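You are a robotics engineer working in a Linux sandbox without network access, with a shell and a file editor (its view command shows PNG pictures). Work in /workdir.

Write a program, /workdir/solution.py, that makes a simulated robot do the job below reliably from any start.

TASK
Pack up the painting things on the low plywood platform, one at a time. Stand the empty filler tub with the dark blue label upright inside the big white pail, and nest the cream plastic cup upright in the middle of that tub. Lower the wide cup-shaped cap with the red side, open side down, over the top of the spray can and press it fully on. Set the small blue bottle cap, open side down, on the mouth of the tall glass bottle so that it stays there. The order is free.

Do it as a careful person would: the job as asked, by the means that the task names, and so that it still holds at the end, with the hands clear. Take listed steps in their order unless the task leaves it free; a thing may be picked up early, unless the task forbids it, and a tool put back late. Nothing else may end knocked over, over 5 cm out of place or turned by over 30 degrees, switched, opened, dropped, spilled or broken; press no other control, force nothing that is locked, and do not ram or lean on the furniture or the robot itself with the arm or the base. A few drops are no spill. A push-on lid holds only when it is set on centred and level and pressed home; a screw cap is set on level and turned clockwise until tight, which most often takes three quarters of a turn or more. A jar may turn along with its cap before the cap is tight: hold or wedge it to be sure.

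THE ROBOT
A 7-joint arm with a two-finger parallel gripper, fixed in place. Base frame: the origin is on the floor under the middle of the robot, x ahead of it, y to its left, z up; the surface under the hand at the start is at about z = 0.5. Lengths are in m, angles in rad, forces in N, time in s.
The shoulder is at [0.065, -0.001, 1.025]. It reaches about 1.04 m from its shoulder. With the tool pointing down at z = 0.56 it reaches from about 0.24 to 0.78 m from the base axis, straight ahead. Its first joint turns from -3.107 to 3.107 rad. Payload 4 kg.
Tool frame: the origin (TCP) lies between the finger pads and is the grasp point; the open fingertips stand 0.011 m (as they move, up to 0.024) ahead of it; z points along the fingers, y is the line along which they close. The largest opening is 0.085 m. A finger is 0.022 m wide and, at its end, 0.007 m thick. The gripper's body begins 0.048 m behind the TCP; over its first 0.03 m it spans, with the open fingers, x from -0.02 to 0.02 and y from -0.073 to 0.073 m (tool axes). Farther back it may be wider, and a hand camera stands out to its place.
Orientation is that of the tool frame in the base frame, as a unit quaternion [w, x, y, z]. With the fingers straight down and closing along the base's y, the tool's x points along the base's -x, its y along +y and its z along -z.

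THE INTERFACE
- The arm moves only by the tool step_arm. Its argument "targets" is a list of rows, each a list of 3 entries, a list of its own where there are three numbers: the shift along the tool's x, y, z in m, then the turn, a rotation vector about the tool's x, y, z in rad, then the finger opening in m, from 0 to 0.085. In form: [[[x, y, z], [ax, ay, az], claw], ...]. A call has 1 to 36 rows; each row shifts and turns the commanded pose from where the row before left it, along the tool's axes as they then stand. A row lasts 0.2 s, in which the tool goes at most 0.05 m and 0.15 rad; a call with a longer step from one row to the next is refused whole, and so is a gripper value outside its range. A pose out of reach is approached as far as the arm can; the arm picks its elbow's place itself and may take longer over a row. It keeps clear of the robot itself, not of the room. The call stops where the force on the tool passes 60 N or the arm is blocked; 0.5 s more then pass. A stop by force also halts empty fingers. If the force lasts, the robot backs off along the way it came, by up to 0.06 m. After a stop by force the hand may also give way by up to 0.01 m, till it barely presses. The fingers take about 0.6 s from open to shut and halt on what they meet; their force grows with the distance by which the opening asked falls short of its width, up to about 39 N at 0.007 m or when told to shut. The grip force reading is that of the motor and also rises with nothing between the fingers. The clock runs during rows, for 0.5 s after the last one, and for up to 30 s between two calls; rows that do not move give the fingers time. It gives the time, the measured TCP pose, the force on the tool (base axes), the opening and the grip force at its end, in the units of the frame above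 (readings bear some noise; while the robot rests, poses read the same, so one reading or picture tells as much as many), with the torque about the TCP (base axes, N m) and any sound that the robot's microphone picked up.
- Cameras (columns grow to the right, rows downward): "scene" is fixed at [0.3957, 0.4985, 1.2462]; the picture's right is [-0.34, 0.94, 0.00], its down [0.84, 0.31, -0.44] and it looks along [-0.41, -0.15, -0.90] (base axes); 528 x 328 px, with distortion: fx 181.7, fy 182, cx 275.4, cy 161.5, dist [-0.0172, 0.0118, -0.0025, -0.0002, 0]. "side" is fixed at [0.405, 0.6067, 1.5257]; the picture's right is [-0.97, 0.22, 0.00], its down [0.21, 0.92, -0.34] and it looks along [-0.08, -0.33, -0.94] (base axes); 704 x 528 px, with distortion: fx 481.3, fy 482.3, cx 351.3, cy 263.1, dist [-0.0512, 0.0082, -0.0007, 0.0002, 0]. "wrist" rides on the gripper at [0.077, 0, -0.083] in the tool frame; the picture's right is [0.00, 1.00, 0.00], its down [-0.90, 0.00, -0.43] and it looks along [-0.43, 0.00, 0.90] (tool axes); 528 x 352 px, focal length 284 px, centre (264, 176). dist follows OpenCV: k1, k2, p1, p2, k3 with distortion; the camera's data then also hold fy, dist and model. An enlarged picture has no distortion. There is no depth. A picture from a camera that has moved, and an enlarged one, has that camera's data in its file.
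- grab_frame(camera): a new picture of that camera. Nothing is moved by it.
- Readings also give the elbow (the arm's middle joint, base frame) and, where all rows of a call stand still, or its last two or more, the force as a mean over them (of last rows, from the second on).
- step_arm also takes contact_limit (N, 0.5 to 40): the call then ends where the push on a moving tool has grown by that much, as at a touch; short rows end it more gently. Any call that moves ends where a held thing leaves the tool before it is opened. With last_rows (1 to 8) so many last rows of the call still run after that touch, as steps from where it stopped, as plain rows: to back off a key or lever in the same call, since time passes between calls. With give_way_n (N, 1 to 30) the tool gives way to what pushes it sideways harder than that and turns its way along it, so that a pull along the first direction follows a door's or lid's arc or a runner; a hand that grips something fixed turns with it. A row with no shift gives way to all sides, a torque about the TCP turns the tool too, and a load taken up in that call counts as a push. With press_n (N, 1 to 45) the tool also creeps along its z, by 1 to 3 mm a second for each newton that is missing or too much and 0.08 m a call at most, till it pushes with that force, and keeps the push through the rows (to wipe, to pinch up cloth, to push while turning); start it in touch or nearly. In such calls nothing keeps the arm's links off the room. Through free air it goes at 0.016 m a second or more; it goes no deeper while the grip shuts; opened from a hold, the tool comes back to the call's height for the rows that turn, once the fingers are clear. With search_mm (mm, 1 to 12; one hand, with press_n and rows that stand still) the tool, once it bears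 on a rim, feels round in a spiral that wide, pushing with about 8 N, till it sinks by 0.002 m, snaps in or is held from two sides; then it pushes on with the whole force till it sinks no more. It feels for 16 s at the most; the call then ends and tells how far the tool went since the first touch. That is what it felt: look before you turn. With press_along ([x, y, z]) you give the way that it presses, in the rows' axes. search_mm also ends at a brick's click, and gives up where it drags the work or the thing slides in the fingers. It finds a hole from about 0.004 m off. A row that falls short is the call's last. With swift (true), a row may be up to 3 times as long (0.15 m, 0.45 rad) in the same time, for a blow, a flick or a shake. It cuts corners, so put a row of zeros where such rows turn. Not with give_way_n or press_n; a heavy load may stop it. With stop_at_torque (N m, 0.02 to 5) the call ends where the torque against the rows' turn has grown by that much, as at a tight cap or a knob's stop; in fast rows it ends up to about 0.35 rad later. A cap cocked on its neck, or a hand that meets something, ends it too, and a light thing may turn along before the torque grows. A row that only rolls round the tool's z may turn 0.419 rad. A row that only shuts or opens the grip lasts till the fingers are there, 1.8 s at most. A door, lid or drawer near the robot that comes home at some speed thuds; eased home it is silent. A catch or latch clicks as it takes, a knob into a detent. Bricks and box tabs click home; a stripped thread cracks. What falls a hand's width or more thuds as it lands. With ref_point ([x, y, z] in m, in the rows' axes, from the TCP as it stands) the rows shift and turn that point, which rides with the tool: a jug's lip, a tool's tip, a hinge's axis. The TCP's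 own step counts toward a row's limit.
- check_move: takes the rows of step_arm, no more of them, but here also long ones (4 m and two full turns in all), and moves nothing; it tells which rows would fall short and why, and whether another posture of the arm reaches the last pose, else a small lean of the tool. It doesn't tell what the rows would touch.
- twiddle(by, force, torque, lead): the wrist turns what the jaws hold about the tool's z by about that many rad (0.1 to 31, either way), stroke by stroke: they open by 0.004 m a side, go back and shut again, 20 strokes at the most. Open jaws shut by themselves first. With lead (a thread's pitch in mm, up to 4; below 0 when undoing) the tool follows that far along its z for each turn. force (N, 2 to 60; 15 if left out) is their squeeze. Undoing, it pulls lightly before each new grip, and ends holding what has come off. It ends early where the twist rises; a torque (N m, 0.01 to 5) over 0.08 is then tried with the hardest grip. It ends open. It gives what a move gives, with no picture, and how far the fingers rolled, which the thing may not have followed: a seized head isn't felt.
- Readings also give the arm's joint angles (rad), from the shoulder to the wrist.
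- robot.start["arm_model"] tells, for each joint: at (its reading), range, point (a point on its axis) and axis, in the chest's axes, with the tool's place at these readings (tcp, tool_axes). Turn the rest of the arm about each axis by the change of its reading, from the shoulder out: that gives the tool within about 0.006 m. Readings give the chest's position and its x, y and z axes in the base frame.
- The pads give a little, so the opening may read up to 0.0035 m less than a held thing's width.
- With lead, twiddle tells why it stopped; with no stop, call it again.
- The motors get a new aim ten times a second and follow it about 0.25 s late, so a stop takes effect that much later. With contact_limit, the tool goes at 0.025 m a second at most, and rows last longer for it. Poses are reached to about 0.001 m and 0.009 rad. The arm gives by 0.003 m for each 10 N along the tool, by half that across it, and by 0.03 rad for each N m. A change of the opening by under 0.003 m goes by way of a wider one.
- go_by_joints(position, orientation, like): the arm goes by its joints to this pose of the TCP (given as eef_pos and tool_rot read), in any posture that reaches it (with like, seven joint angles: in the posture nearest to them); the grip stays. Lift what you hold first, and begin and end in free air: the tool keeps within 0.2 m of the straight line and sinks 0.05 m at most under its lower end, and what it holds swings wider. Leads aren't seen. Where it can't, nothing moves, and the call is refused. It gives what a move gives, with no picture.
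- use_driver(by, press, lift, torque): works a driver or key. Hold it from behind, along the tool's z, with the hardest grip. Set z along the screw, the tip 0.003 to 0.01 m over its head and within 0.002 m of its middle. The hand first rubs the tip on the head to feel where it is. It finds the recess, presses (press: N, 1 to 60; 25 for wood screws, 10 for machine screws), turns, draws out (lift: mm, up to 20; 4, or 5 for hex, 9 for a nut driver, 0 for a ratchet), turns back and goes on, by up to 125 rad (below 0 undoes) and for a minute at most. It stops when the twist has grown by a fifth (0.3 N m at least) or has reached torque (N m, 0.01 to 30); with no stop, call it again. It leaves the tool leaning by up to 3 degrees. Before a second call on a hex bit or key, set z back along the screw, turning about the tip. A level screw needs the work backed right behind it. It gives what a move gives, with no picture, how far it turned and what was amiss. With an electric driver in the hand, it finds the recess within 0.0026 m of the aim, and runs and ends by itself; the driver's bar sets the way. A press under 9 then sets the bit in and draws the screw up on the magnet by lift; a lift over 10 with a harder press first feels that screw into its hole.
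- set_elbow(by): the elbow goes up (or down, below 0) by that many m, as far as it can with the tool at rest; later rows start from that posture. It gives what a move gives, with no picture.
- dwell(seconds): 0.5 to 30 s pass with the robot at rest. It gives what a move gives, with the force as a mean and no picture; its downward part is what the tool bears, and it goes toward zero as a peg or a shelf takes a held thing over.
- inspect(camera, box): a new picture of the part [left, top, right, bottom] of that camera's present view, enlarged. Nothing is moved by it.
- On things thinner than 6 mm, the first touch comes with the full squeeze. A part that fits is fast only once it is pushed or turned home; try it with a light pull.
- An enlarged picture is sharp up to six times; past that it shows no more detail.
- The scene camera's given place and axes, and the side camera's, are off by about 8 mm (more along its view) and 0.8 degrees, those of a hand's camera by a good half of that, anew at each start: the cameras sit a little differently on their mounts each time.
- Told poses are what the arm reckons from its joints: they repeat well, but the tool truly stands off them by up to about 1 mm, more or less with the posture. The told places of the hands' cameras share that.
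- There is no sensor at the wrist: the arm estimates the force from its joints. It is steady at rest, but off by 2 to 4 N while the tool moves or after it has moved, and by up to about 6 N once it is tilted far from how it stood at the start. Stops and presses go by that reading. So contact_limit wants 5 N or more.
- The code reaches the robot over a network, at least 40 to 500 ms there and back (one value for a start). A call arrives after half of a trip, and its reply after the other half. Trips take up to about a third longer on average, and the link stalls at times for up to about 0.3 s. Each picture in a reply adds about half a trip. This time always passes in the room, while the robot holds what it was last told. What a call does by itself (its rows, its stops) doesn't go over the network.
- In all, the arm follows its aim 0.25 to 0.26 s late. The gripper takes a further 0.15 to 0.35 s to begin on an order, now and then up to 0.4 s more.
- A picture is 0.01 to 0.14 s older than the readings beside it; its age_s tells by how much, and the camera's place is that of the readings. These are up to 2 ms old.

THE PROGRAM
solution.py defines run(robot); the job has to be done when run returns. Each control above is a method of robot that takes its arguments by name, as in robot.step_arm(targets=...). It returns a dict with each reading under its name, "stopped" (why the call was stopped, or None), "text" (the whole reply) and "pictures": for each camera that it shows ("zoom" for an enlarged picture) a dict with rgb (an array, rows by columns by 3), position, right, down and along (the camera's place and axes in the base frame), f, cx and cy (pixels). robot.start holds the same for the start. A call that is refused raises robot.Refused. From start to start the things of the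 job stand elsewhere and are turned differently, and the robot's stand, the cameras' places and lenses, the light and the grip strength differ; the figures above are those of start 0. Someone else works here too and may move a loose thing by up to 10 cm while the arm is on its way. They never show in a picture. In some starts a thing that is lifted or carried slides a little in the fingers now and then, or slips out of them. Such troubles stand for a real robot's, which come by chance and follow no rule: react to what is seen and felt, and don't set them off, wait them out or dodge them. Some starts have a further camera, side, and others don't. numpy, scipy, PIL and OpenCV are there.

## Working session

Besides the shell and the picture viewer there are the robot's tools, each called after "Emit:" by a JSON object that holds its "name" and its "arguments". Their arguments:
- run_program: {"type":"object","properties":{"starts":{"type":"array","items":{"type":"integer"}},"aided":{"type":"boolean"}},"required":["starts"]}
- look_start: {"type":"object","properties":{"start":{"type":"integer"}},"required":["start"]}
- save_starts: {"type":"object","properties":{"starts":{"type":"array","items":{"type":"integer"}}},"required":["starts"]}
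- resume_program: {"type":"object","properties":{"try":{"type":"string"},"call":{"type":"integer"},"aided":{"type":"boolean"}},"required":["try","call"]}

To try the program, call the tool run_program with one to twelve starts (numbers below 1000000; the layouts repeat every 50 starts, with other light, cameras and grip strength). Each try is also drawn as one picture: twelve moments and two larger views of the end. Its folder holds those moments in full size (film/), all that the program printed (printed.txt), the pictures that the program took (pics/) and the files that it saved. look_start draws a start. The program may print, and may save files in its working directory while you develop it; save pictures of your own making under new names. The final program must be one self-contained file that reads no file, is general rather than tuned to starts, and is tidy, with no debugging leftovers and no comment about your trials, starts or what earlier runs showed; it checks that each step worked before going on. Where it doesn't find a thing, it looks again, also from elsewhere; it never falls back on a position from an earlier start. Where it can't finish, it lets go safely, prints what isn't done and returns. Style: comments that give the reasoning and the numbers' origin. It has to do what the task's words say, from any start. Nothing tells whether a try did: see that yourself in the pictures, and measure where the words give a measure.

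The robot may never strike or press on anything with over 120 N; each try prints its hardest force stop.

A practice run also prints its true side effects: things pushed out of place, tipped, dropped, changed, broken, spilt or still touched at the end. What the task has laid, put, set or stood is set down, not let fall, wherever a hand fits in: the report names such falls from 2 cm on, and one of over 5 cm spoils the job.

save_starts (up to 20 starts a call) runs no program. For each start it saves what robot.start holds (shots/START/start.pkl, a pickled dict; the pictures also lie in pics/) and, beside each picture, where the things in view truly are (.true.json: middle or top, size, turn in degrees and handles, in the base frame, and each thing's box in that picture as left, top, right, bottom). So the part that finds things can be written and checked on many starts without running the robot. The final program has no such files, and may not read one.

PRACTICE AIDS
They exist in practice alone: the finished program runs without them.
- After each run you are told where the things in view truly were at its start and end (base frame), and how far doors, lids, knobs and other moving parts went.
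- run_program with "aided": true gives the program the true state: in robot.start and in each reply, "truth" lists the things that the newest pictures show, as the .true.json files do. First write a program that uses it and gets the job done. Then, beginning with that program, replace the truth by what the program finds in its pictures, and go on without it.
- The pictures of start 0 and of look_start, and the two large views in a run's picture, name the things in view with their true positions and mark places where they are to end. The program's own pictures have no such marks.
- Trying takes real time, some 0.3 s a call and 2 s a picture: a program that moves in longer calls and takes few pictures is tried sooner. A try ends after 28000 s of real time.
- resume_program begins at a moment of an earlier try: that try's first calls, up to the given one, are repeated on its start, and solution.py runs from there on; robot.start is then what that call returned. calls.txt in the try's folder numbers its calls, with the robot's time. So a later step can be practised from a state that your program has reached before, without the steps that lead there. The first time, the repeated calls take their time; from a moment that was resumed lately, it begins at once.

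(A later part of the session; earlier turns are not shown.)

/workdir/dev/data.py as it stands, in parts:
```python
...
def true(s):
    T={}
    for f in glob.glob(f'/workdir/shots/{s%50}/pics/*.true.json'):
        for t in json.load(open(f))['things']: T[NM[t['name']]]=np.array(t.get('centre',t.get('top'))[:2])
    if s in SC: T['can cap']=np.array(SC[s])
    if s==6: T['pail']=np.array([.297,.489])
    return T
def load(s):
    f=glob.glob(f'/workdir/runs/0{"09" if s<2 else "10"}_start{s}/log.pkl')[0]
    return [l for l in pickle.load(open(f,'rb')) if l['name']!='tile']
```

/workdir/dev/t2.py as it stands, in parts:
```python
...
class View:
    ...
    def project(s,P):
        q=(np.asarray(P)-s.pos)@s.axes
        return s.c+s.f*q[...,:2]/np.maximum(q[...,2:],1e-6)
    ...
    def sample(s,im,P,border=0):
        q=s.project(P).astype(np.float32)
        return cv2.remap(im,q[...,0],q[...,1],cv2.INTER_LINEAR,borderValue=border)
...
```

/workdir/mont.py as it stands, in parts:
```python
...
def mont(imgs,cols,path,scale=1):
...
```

```bash
cd /workdir && ls -la . dev && cat dev/lib1.py && cat dev/e6.py
```

```text
.:
total 48
drwxr-xr-x  8 agent agent 4096 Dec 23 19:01 .
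drwxr-xr-x 22 root  root  4096 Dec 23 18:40 ..
drwxr-xr-x  2 agent agent 4096 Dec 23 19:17 dev
-rw-r--r--  1 agent agent  478 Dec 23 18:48 mont.py
drwxr-xr-x  2 agent agent 4096 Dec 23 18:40 pics
drwxr-xr-x 27 agent agent 4096 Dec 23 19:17 runs
drwxr-xr-x 32 agent agent 4096 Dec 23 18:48 shots
-rw-r--r--  1 agent agent  304 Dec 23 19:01 show.sh
-rw-r--r--  1 agent agent 5312 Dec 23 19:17 solution.py
drwxr-xr-x  3 agent agent 4096 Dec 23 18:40 start0
drwxr-xr-x  2 agent agent 4096 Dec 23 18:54 v

dev:
total 80
drwxr-xr-x 2 agent agent 4096 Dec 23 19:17 .
drwxr-xr-x 8 agent agent 4096 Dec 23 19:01 ..
-rw-r--r-- 1 agent agent 1354 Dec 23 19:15 cal.pkl
-rw-r--r-- 1 agent agent  964 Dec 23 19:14 data.py
-rw-r--r-- 1 agent agent 1506 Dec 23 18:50 e1.py
-rw-r--r-- 1 agent agent 1212 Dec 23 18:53 e2.py
-rw-r--r-- 1 agent agent 1498 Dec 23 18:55 e3.py
-rw-r--r-- 1 agent agent 1301 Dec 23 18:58 e4.py
-rw-r--r-- 1 agent agent 1545 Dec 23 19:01 e5.py
-rw-r--r-- 1 agent agent  581 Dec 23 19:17 e6.py
-rw-r--r-- 1 agent agent 3799 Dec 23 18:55 lib0.py
-rw-r--r-- 1 agent agent 4731 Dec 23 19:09 lib1.py
-rw-r--r-- 1 agent agent  551 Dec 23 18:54 meas1.py
-rw-r--r-- 1 agent agent 1323 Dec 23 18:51 rect.py
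-rw-r--r-- 1 agent agent 1150 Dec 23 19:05 stats.py
-rw-r--r-- 1 agent agent  704 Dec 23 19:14 t1.py
-rw-r--r-- 1 agent agent 3671 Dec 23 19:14 t2.py
-rw-r--r-- 1 agent agent 1058 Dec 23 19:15 t3.py
-rw-r--r-- 1 agent agent 1817 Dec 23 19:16 t4.py
import numpy as np, cv2, pickle, time
from scipy.spatial.transform import Rotation as Rot
def quatR(q): return Rot.from_quat([q[1],q[2],q[3],q[0]]).as_matrix()
def tool_axes(yaw,lean):
    # yaw: heading of tool +x (camera side); lean>0: fingers lean toward that heading
    return Rot.from_euler('ZY',[yaw,-lean]).as_matrix()@np.diag([1.,-1,-1])
AX=np.array([0.06,0.])
def azim(p): return np.arctan2(p[1]-AX[1],p[0]-AX[0])
CAMP=np.array([0.077,0,-0.083]); CAMT=np.arcsin(0.4305)
class Arm:
    def __init__(s,robot):
        s.r=robot; s.take(robot.start); s.claw=0.085; s.log=[]
        s.cp=s.p.copy(); s.cR=s.R.copy()
        j=robot.start['joint angles']
        yaw=np.arctan2(s.R[1,0],s.R[0,0]); nat=azim(s.p)+j[6]
        s.yaw=nat+(yaw-nat+np.pi)%(2*np.pi)-np.pi; s.lean=0.
    def take(s,d):
        s.d=d
        s.p=np.array(d['eef_pos']); s.R=quatR(d['tool_rot']); s.w=d['width']
        return d
    def move(s,p,yaw=None,lean=None,step=0.04,claw=None,rest=0,**kw):
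        yaw=s.yaw if yaw is None else yaw; lean=s.lean if lean is None else lean
        if claw is not None: s.claw=claw
        p=np.array(p,float)
        n=int(max(1,np.ceil(np.linalg.norm(p-s.cp)/step),np.ceil(np.hypot(yaw-s.yaw,lean-s.lean)/.13)))
        rows=[];p0,R0=s.cp,s.cR
        for t in np.arange(1,n+1)/n:
            p1=s.cp+(p-s.cp)*t;R1=tool_axes(s.yaw+(yaw-s.yaw)*t,s.lean+(lean-s.lean)*t)
            rows.append([(R0.T@(p1-p0)).tolist(),Rot.from_matrix(R0.T@R1).as_rotvec().tolist(),s.claw]);p0,R0=p1,R1
        rows+=[[[0,0,0],[0,0,0],s.claw]]*rest
        for i in range(0,len(rows),36):
            d=s.take(s.r.step_arm(targets=rows[i:i+36],**kw))
            if d['stopped']: print('STOP',d['stopped']);break
        u=(p-s.cp)/(np.linalg.norm(p-s.cp)+1e-9)
        s.cp=s.cp+u*((s.p-s.cp)@u) if d['stopped'] else p
        s.cR=R1;s.yaw=yaw;s.lean=lean
        if not d['stopped'] and (np.linalg.norm(s.p-p)>.004 or Rot.from_matrix(R1@s.R.T).magnitude()>.03):
            print('SHORT',d['text'].splitlines()[-1]); s.cp=s.p.copy(); s.cR=s.R.copy()
        print('move',p.round(4),'err mm',((s.p-p)*1e3).round(1),'rot',Rot.from_matrix(R1@s.R.T).as_rotvec().round(3),'F',d['wrist_force'],'w',d['width'],'t',d['time_s'],np.round(d['joint angles'],1).tolist())
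        return d
    def jump(s,p,yaw,lean):
        R=tool_axes(yaw,lean); q=Rot.from_matrix(R).as_quat(); p=np.array(p,float); az=azim(p)
        t0=time.time()
        d=s.take(s.r.go_by_joints(position=p.tolist(),orientation=[q[3],q[0],q[1],q[2]],like=[az,.6,0,1.6,0,.8,yaw-az]))
        s.cp=p;s.cR=R;s.yaw=yaw;s.lean=lean
        print('jump',p.round(4),'err mm',((s.p-p)*1e3).round(1),'rot',Rot.from_matrix(R@s.R.T).as_rotvec().round(3),'t',d['time_s'],np.round(d['joint angles'],1).tolist(),round(time.time()-t0,1))
    def elbow(s):
        t0=time.time()
        d=s.take(s.r.set_elbow(by=0.3))
        print('elbow err mm',((s.p-s.cp)*1e3).round(1),'t',d['time_s'],np.round(d['joint angles'],1).tolist(),d['text'].splitlines()[-1],round(time.time()-t0,1))
    def grip(s,w,n=1):
        s.claw=w
        d=s.take(s.r.step_arm(targets=[[[0,0,0],[0,0,0],w]]*n))
        print('grip',w,'->',d['width'],d['grasp_force'],d['wrist_force'],d['stopped'])
        return d
    def shot(s,name,cam='wrist',box=None):
        d=s.r.grab_frame(camera=cam) if box is None else s.r.inspect(camera=cam,box=[int(b) for b in box])
        pic=list(d['pictures'].values())[0]
        s.log.append(dict(name=name,pic=dict(pic),p=s.p.copy(),R=s.R.copy(),w=s.w,truth=d.get('truth'),q=s.d.get('joint angles')))
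        return pic
    def cam_to(s,c,yaw,lean,**kw):
        return s.move(np.asarray(c)-tool_axes(yaw,lean)@CAMP,yaw,lean,**kw)
    def save(s):
        pickle.dump(s.log,open('log.pkl','wb'))
def truth(d):
    t=d.get('truth') or []
    return {x['name']:x for x in t}
def proj(pic,P):
    d=np.atleast_2d(P)-pic['position']; z=d@pic['along']
    return np.c_[pic['cx']+pic['f']*(d@pic['right'])/z,pic['cy']+pic['f']*(d@pic['down'])/z]
def tell(a,names=None,cam='side'):
    d=a.r.grab_frame(camera=cam); T=truth(d)
    for n,t in T.items():
        if names is None or any(k in n for k in names): print('   T',n,t.get('centre',t.get('top')),t.get('tilt'),t.get('foot_top_z'))
    return T
def zoom_at(a,name,P,rad,cam='wrist'):
    f=283.6
    pos=a.p+a.R@CAMP
    pic=dict(position=pos,right=a.R[:,1],along=a.R@np.array([-np.sin(CAMT),0,np.cos(CAMT)]),down=a.R@np.array([-np.cos(CAMT),0,-np.sin(CAMT)]),f=f,cx=264,cy=176)
    c=proj(pic,P)[0]; h=max(30,f*rad/((P-pos)@pic['along'])); w=h*1.5
    return a.shot(name,cam,[max(0,c[0]-w),max(0,c[1]-h),min(528,c[0]+w),min(352,c[1]+h)])
def polar(r,az,z): return np.array([AX[0]+r*np.cos(az),AX[1]+r*np.sin(az),z])
def run(robot):
    global print
    print=lambda *a:None
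    a=Arm(robot)
    azs=[0.15,0.7,1.25]
    if azim(a.p)>0.7: azs=azs[::-1]
    for k,az in enumerate(azs):
        a.move(polar(.52,az,1.12),az,0.40); a.grip(.085,4); a.shot('survey')
    az=0.7
    a.move(polar(.53,az,.92),az,0.8); a.grip(.085,4); a.shot('cal')
    a.move(polar(.62,az,.86),az,0.); a.grip(.085,4); a.shot('cal')
    for r,dy in ((.58,1.5),(.52,2.7),(.58,-1.5)):
        a.move(polar(r,az,.86),az+dy,0); a.grip(.085,4); a.shot('cal')
    a.log[0]['T']=truth(robot.grab_frame(camera='side'))
    a.save()
```

```bash
cd /workdir && cat dev/t2.py && cat dev/t4.py && cat dev/data.py dev/rect.py mont.py show.sh && nproc && free -g
```

```text
from data import *
from scipy.spatial.transform import Rotation as Rot
from scipy.optimize import least_squares
from scipy.spatial import cKDTree
import itertools,time
class View:
    def __init__(s,pic,mount=np.zeros(6)):
        s.pic=pic; s.rgb=np.ascontiguousarray(pic['rgb']); s.f=pic['f']; s.c=np.array([pic['cx'],pic['cy']])-.5
        s.remount(mount)
    def remount(s,m):
        ax=np.c_[s.pic['right'],s.pic['down'],s.pic['along']]
        s.pos=s.pic['position']+ax@m[:3]; s.axes=ax@Rot.from_rotvec(m[3:6]).as_matrix()
    def project(s,P):
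        q=(np.asarray(P)-s.pos)@s.axes
        return s.c+s.f*q[...,:2]/np.maximum(q[...,2:],1e-6)
    def on_plane(s,uv,z):
        uv=np.asarray(uv,float)
        d=np.concatenate([(uv-s.c)/s.f,np.ones(uv.shape[:-1]+(1,))],-1)@s.axes.T
        return s.pos+d*((z-s.pos[2])/d[...,2:])
    def sample(s,im,P,border=0):
        q=s.project(P).astype(np.float32)
        return cv2.remap(im,q[...,0],q[...,1],cv2.INTER_LINEAR,borderValue=border)
def chroma(rgb,sig=1):
    im=cv2.GaussianBlur(rgb.astype(np.float32),(0,0),sig)+4
    return np.log(im[...,0]/im[...,1]),np.log(im[...,1]/im[...,2]),im.mean(2)
def wood(v):
    a,b,l=chroma(v.rgb)
    return (b>.42)&(b<.95)&(abs(a-.17-.24*b)<.1)&(l>35)
def specks(v,z=.5):
    res=.001
    m=cv2.morphologyEx(wood(v).astype(np.uint8),cv2.MORPH_CLOSE,np.ones((5,5),np.uint8))
    m=cv2.erode(m,np.ones((9,9),np.uint8),borderValue=0)
    vv,uu=np.nonzero(m)
    P=v.on_plane(np.c_[uu,vv],z)
    lo,hi=np.percentile(P[:,:2],[.2,99.8],axis=0)
    G=np.stack(np.meshgrid(np.arange(lo[0],hi[0],res),np.arange(lo[1],hi[1],res),[z]),-1)[:,:,0]
    g=np.log(v.sample(v.rgb[...,:2].astype(np.float32).sum(2),G)+8)
    M=v.sample(m,G)>0
    d=cv2.GaussianBlur(g,(0,0),5)-cv2.GaussianBlur(g,(0,0),2.2)
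    pk=(d==cv2.dilate(d,np.ones((11,11),np.uint8)))&M&(d>.015)
    pk[[0,-1]]=False;pk[:,[0,-1]]=False
    i,j=np.nonzero(pk)
    dx=(d[i,j+1]-d[i,j-1])/2/(2*d[i,j]-d[i,j+1]-d[i,j-1]); dy=(d[i+1,j]-d[i-1,j])/2/(2*d[i,j]-d[i+1,j]-d[i-1,j])
    P=G[i,j]+np.c_[dx,dy,0*dx]*res
    return v.project(P),d[i,j]
def calibrate(V,verbose=False):
    S=[specks(v)[0] for v in V]
    def plane(x):
        for v in V: v.remount(x)
        return [v.on_plane(s,x[6])[:,:2] for v,s in zip(V,S)]
    x=np.r_[np.zeros(6),.5]
    for it,gate in enumerate((.004,.003,.0015,.0012)):
        P=plane(x); pairs=[]
        for a,b in itertools.combinations(range(len(V)),2):
            D=P[a][:,None]-P[b][None]
            shift=np.zeros(2)
            if it==0:
                near=D[np.linalg.norm(D,axis=2)<.04]
                if len(near)<5: continue
                votes=cKDTree(near).query_ball_point(near,gate,return_length=True)
                if votes.max()<6: continue
                shift=near[votes.argmax()]
            i,j=np.nonzero(np.linalg.norm(D-shift,axis=2)<gate)
            pairs.append((a,b,i,j))
        def res(x):
            P=plane(x)
            return np.concatenate([(P[a][i]-P[b][j]).ravel() for a,b,i,j in pairs])/.0005
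        r=least_squares(res,x,loss='soft_l1' if it==0 else 'cauchy',x_scale=.005); x=r.x
    e=res(x)*.5
    if verbose: print([len(s) for s in S],len(e)//2,'rms %.2f'%e.std(),(x[:3]*1e3).round(1),np.degrees(x[3:6]).round(2),x[6].round(4))
    return x
if __name__=='__main__':
    C={}
    for s in range(14):
        V=[View(l['pic']) for l in load(s)]
        t=time.time(); print(s,end=' ');C[s]=calibrate(V,True)
        x2=calibrate([View(l['pic']) for l in load(s)[3:]]); d=x2-C[s]; print('      ',(d[:3]*1e3).round(1),np.degrees(d[3:6]).round(2),(d[6]*1e3).round(1),round(time.time()-t,1))
    pickle.dump(C,open('dev/cal.pkl','wb'))
from t2 import *
import t2
sp=t2.specks
t2.specks=lambda v:(lambda u,d:(u[np.argsort(-d)[:50]],0))(*sp(v))
def joints(M,q):
    R=np.eye(3);t=np.zeros(3);out=[]
    for p,a,q0,qi in zip(M['point'],M['axis'],M['at'],q):
        p=np.array(p);a=np.array(a);out.append((R@p+t+[0,0,1.0247],R@a))
        Ri=Rot.from_rotvec(a*(qi-q0)).as_matrix(); t=t+R@(p-Ri@p); R=R@Ri
    return out
def study(s,L):
    M=pickle.load(open(f'shots/{s}/start.pkl','rb'))['arm_model']
    V=[View(l['pic']) for l in L]
    x=calibrate(V); S=[t2.specks(v)[0] for v in V]; J=[joints(M,l['q']) for l in L]
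    def plane(x):
        for v,j in zip(V,J):
            v.remount(x)
            w=sum(d*a for d,(p,a) in zip(x[7:],j[1:6])); u=sum(d*np.cross(a,v.pos-p) for d,(p,a) in zip(x[7:],j[1:6]))
            v.pos=v.pos+u; v.axes=Rot.from_rotvec(w).as_matrix()@v.axes
        return [v.on_plane(q,x[6])[:,:2] for v,q in zip(V,S)]
    x=np.r_[x,np.zeros(5)]
    P=plane(x); pairs=[(a,b,*np.nonzero(np.linalg.norm(P[a][:,None]-P[b][None],axis=2)<.003)) for a,b in itertools.combinations(range(len(V)),2)]
    def sysf(x):
        P=plane(x); return 1e3*np.std([np.median(P[a][i]-P[b][j],0) for a,b,i,j in pairs if len(i)>5])
    def res(x):
        P=plane(x); return np.r_[np.concatenate([(P[a][i]-P[b][j]).ravel() for a,b,i,j in pairs])/.0005,x[7:]/.002]
    y=least_squares(res,x,loss='soft_l1',x_scale=.005).x
    print(s,'%.2f -> %.2f'%(sysf(x),sysf(y)),(y[7:]*1e3).round(1),((y-x)[:3]*1e3).round(1),np.degrees((y-x)[3:6]).round(2),y[6].round(4),'|',(x[:3]*1e3).round(1),np.degrees(x[3:6]).round(2))
if __name__=='__main__':
  if len(sys.argv)>1:
    for f in sorted(glob.glob(f'runs/{sys.argv[1]}_start*/log.pkl')): study(int(f.split('start')[1].split('/')[0]),pickle.load(open(f,'rb')))
  else:
    for s in range(14): study(s,load(s))
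import sys,glob,pickle,json; sys.path.insert(0,'/workdir'); sys.path.insert(0,'/workdir/dev')
import numpy as np,cv2
from mont import mont
SC={1:(.452,.523),2:(.428,.548),3:(.46,.531),4:(.469,.507),5:(.434,.471),6:(.549,.497),8:(.489,.416),9:(.404,.572),10:(.527,.519),11:(.508,.579),12:(.566,.48),13:(.501,.572)}
NM={'screw cap':'bottle cap','glass bottle':'bottle','spray paint can':'can','empty filler tub':'tub','white pot':'pail','white pail':'pail','plastic cup':'cup','spray can cap':'can cap'}
def true(s):
    T={}
    for f in glob.glob(f'/workdir/shots/{s%50}/pics/*.true.json'):
        for t in json.load(open(f))['things']: T[NM[t['name']]]=np.array(t.get('centre',t.get('top'))[:2])
    if s in SC: T['can cap']=np.array(SC[s])
    if s==6: T['pail']=np.array([.297,.489])
    return T
def load(s):
    f=glob.glob(f'/workdir/runs/0{"09" if s<2 else "10"}_start{s}/log.pkl')[0]
    return [l for l in pickle.load(open(f,'rb')) if l['name']!='tile']
import sys; sys.path.insert(0,'/workdir'); sys.path.insert(0,'/workdir/dev')
from lib0 import *
from mont import mont
def rectify(pic,O,U,V,ur,vr,res,grid=0.01,gamma=1.0):
    u=np.arange(ur[0],ur[1],res); v=np.arange(vr[0],vr[1],res)
    uu,vv=np.meshgrid(u,v)
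    P=np.asarray(O)+uu.reshape(-1,1)*np.asarray(U)+vv.reshape(-1,1)*np.asarray(V)
    q=proj(pic,P).reshape(uu.shape+(2,)).astype(np.float32)
    im=cv2.remap(np.ascontiguousarray(pic['rgb']),q[...,0]-0.5,q[...,1]-0.5,cv2.INTER_CUBIC)
    if gamma!=1: im=(255*(im/255.)**gamma).astype(np.uint8)
    if grid:
        ov=im.copy()
        for g in np.arange(np.ceil(ur[0]/grid),ur[1]/grid):
            x=int(round((g*grid-ur[0])/res)); cv2.line(ov,(x,0),(x,im.shape[0]),(0,255,0) if g else (255,0,0),1)
        for g in np.arange(np.ceil(vr[0]/grid),vr[1]/grid):
            y=int(round((g*grid-vr[0])/res)); cv2.line(ov,(0,y),(im.shape[1],y),(0,255,0) if g else (255,0,0),1)
        im=cv2.addWeighted(im,.75,ov,.25,0)
        for g in np.arange(np.ceil(ur[0]/grid),ur[1]/grid):
            if g%2==0: cv2.putText(im,'%d'%round(g*grid*1000),(int((g*grid-ur[0])/res),10),0,.35,(255,255,0))
        for g in np.arange(np.ceil(vr[0]/grid),vr[1]/grid):
            cv2.putText(im,'%d'%round(g*grid*1000),(0,int((g*grid-vr[0])/res)),0,.35,(255,255,0))
    return im
import sys,pickle,numpy as np,cv2
def mont(imgs,cols,path,scale=1):
    h=max(i.shape[0] for i in imgs); w=max(i.shape[1] for i in imgs)
    rows=(len(imgs)+cols-1)//cols
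    M=np.zeros((rows*h,cols*w,3),np.uint8)
    for k,i in enumerate(imgs):
        M[(k//cols)*h:(k//cols)*h+i.shape[0],(k%cols)*w:(k%cols)*w+i.shape[1]]=i
    if scale!=1: M=cv2.resize(M,None,fx=scale,fy=scale,interpolation=cv2.INTER_AREA if scale<1 else cv2.INTER_CUBIC)
    cv2.imwrite(path,M[:,:,::-1])
d=$(ls -d runs/* | tail -1); grep -v "^chest\|^joint\|^elbow\|^tool_rot\|^time_s\|^wrist_torq\|^grasp_f\|^width" $d/printed.txt | cut -c1-250;  python3 -c "
import sys; sys.path.insert(0,'dev')
from rect import *
L=pickle.load(open('$d/log.pkl','rb'))
mont([l['pic']['rgb'] for l in L],4,'v/a.png',0.8)"
2
               total        used        free      shared  buff/cache   available
Mem:               3           0           3           0           0           3
Swap:              0           0           0
```

```bash
cd /workdir && ls runs && python3 -c "
import sys; sys.path.insert(0,'dev')
from data import *
L=load(3)
mont([l['pic']['rgb'] for l in L],3,'v/a.png',1)
print(true(3))
"
```

```text
003_start5
004_start5
005_start5
006_start5
007_start5
008_start0
008_start1
008_start10
008_start6
009_start0
009_start1
010_start10
010_start11
010_start12
010_start13
010_start2
010_start3
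010_start4
010_start5
010_start6
010_start7
010_start8
010_start9
011_start10
011_start11
{'bottle cap': array([0.588, 0.248]), 'bottle': array([0.547, 0.433]), 'can': array([0.498, 0.211]), 'tub': array([0.662, 0.095]), 'pail': array([0.248, 0.509]), 'cup': array([0.712, 0.281]), 'can cap': array([0.46 , 0.531])}
```

View /workdir/v/a.png

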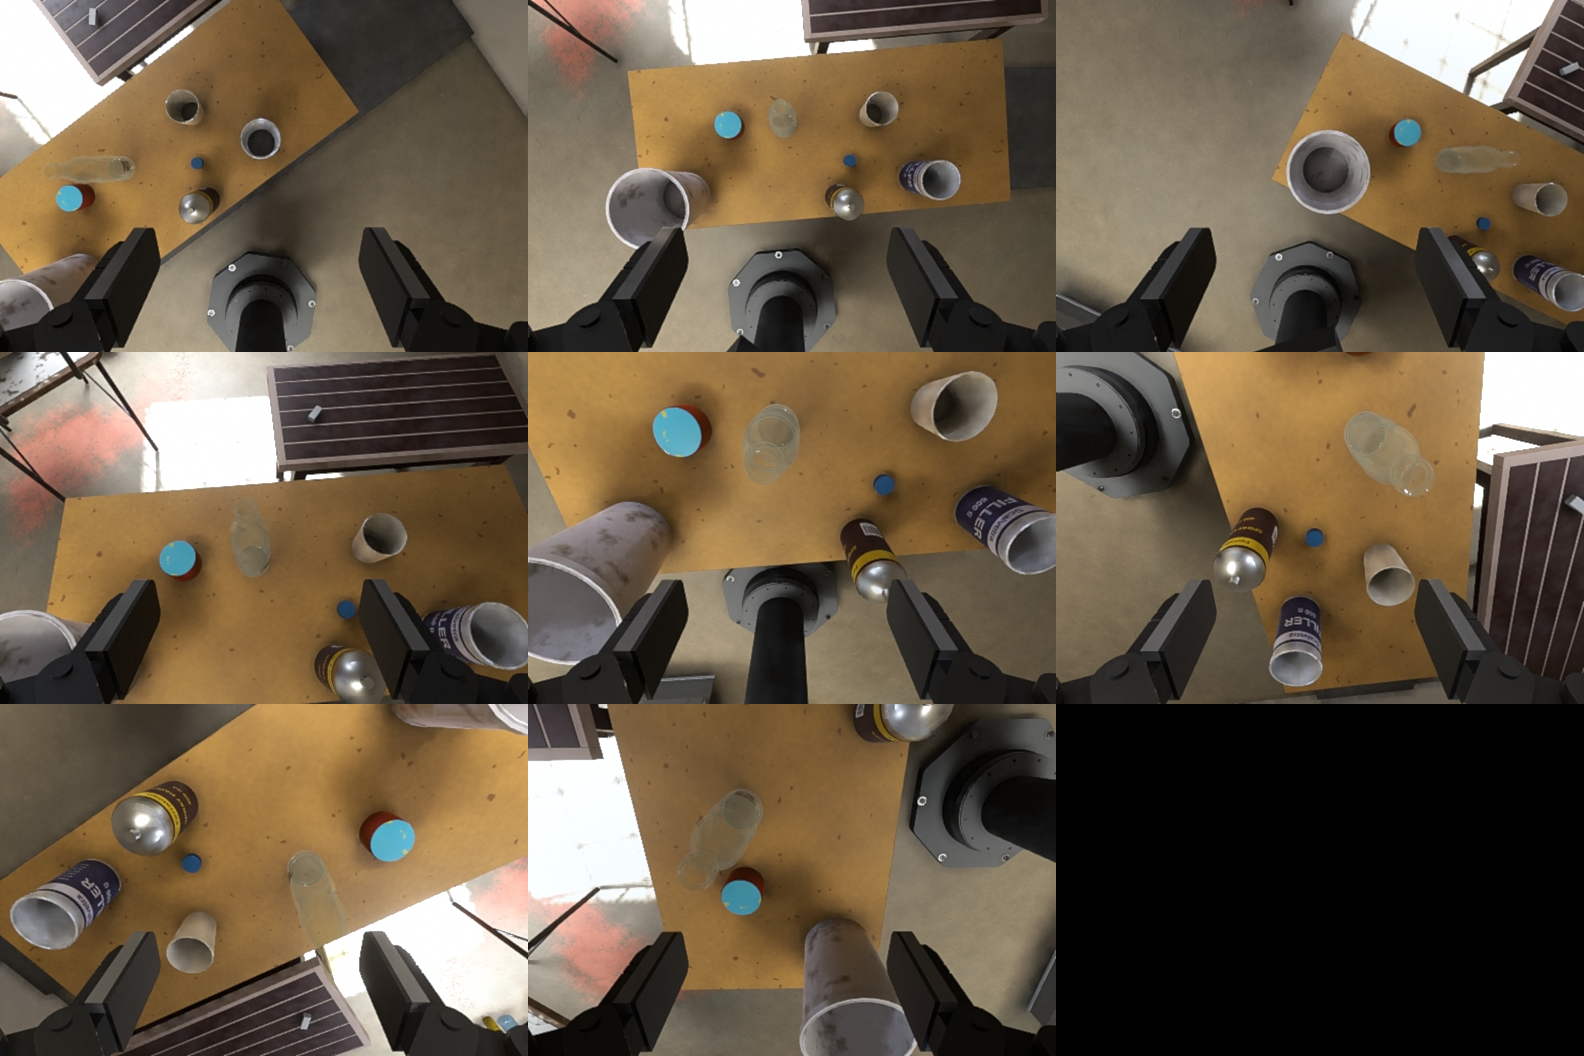

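```bash
cd /workdir && cat > dev/t5.py <<'E'
from t2 import *
C=pickle.load(open('dev/cal.pkl','rb'))
prof={'pail':(.062,.074,.2),'tub':(.039,.0405,.135),'cup':(.029,.037,.085),'can':(.033,.033,.172),'can cap':(.033,.031,.05),'bottle':(0,0,.254)}
ims=[]
for name,(r0,r1,h) in prof.items():
    row=[]
    for s in (3,5,8,11):
        V=[View(l['pic'],C[s][:6]) for l in load(s)]; xy=true(s)[name]
        best=None
        for v in V:
            d=v.pos[:2]-xy; D=np.linalg.norm(d)
            q=v.project(np.array([[*xy,.5],[*xy,.5+h]]))
            if (q>20).all() and (q[:,0]<508).all() and (q[:,1]<230).all():
                sc=np.linalg.norm(q[0]-q[1])
                if best is None or sc>best[0]: best=(sc,v,d/D)
        _,v,u=best; w=np.array([-u[1],u[0]])
        zz,ss=np.meshgrid(np.arange(.27,-.03,-.001),np.arange(-.06,.06,.001),indexing='ij')
        r=r0+(r1-r0)*np.clip(zz/h,0,1); dep=np.sqrt(np.maximum(r*r-ss*ss,0))
        P=np.dstack([xy[0]+ss*w[0]+dep*u[0],xy[1]+ss*w[1]+dep*u[1],zz+.5])
        im=v.sample(v.rgb,P); im=cv2.resize(im,None,fx=1.5,fy=1.5)
        for z in np.arange(0,.27,.02):
            y=int((.27-z)*1500); cv2.line(im,(0,y),(12,y),(0,255,0)); cv2.putText(im,'%d'%round(z*1000),(12,y+4),0,.3,(0,255,0))
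        ims.append(im)
mont(ims,8,'v/a.png')
E
cd /workdir && PYTHONPATH=dev python3 dev/t5.py
```

```text
Traceback (most recent call last):
  File "/workdir/dev/t5.py", line 1, in <module>
    from t2 import *
  File "/workdir/dev/t2.py", line 1, in <module>
    from data import *
  File "/workdir/dev/data.py", line 2, in <module>
    import numpy as np,cv2
ModuleNotFoundError: No module named 'cv2'
```

View /workdir/v/a.png

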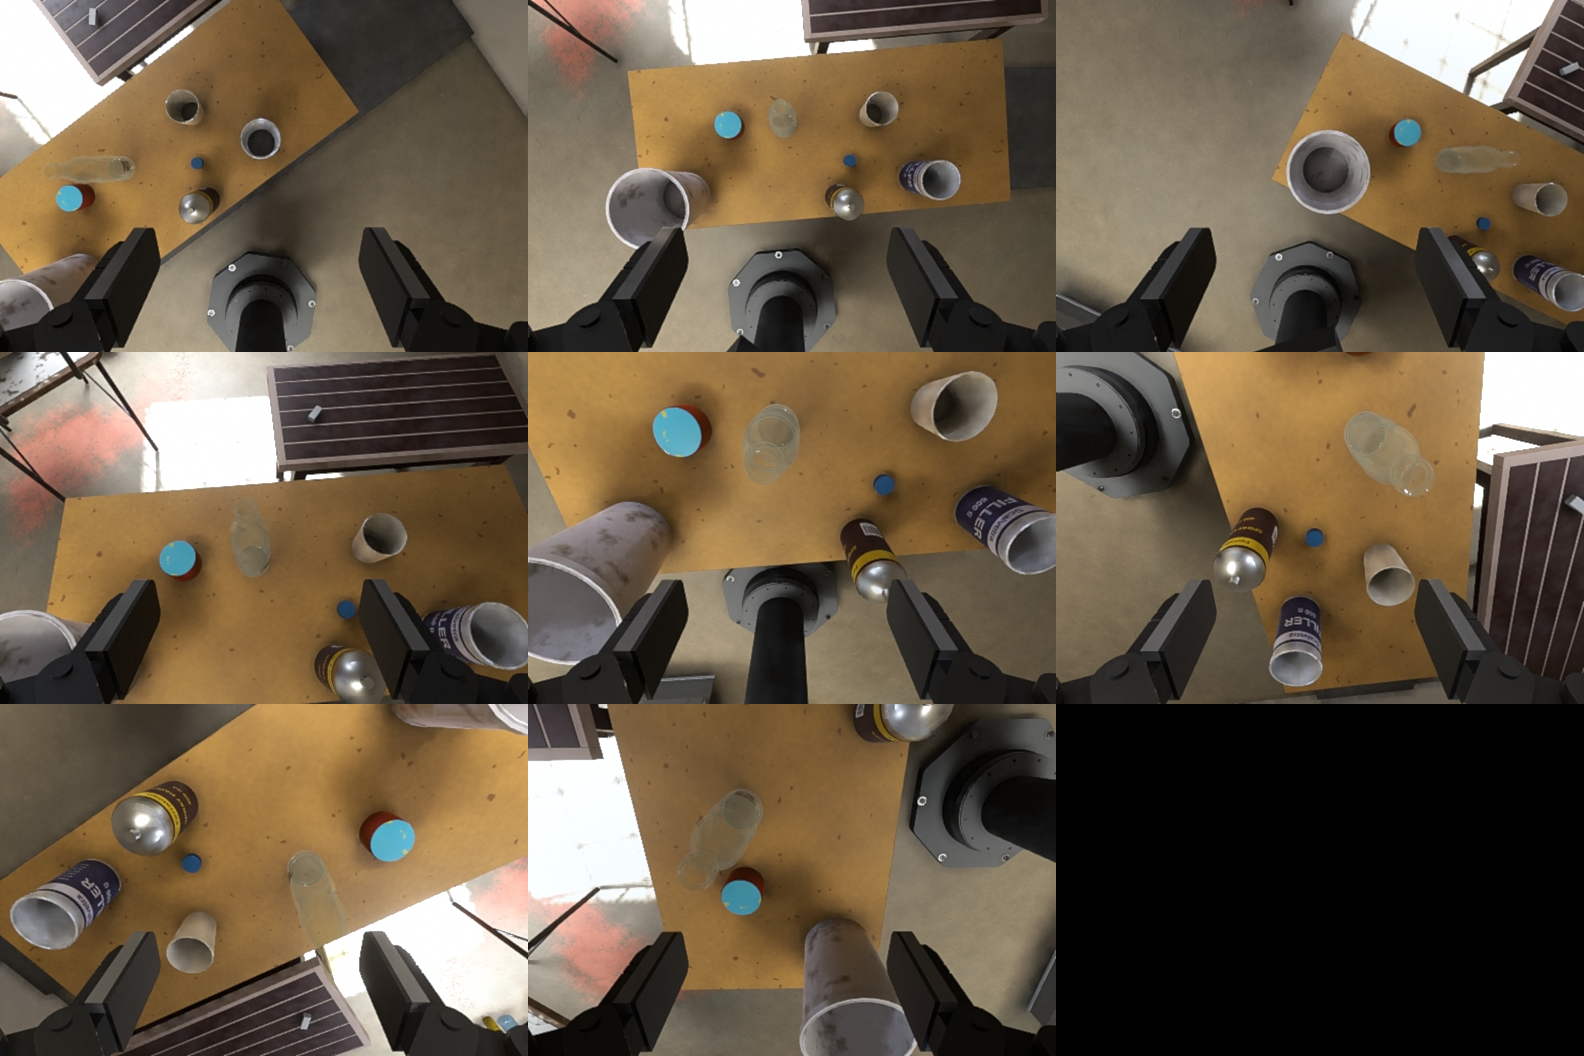

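```bash
cd /workdir && python3 dev/t5.py && echo ok
```

```text
Traceback (most recent call last):
  File "/workdir/dev/t5.py", line 16, in <module>
    _,v,u=best; w=np.array([-u[1],u[0]])
    ^^^^^
TypeError: cannot unpack non-iterable NoneType object
```

```bash
cd /workdir && sed -i 's/        _,v,u=best;/        if best is None: continue\n        _,v,u=best;/' dev/t5.py && python3 dev/t5.py && echo ok
```

```text
ok
```

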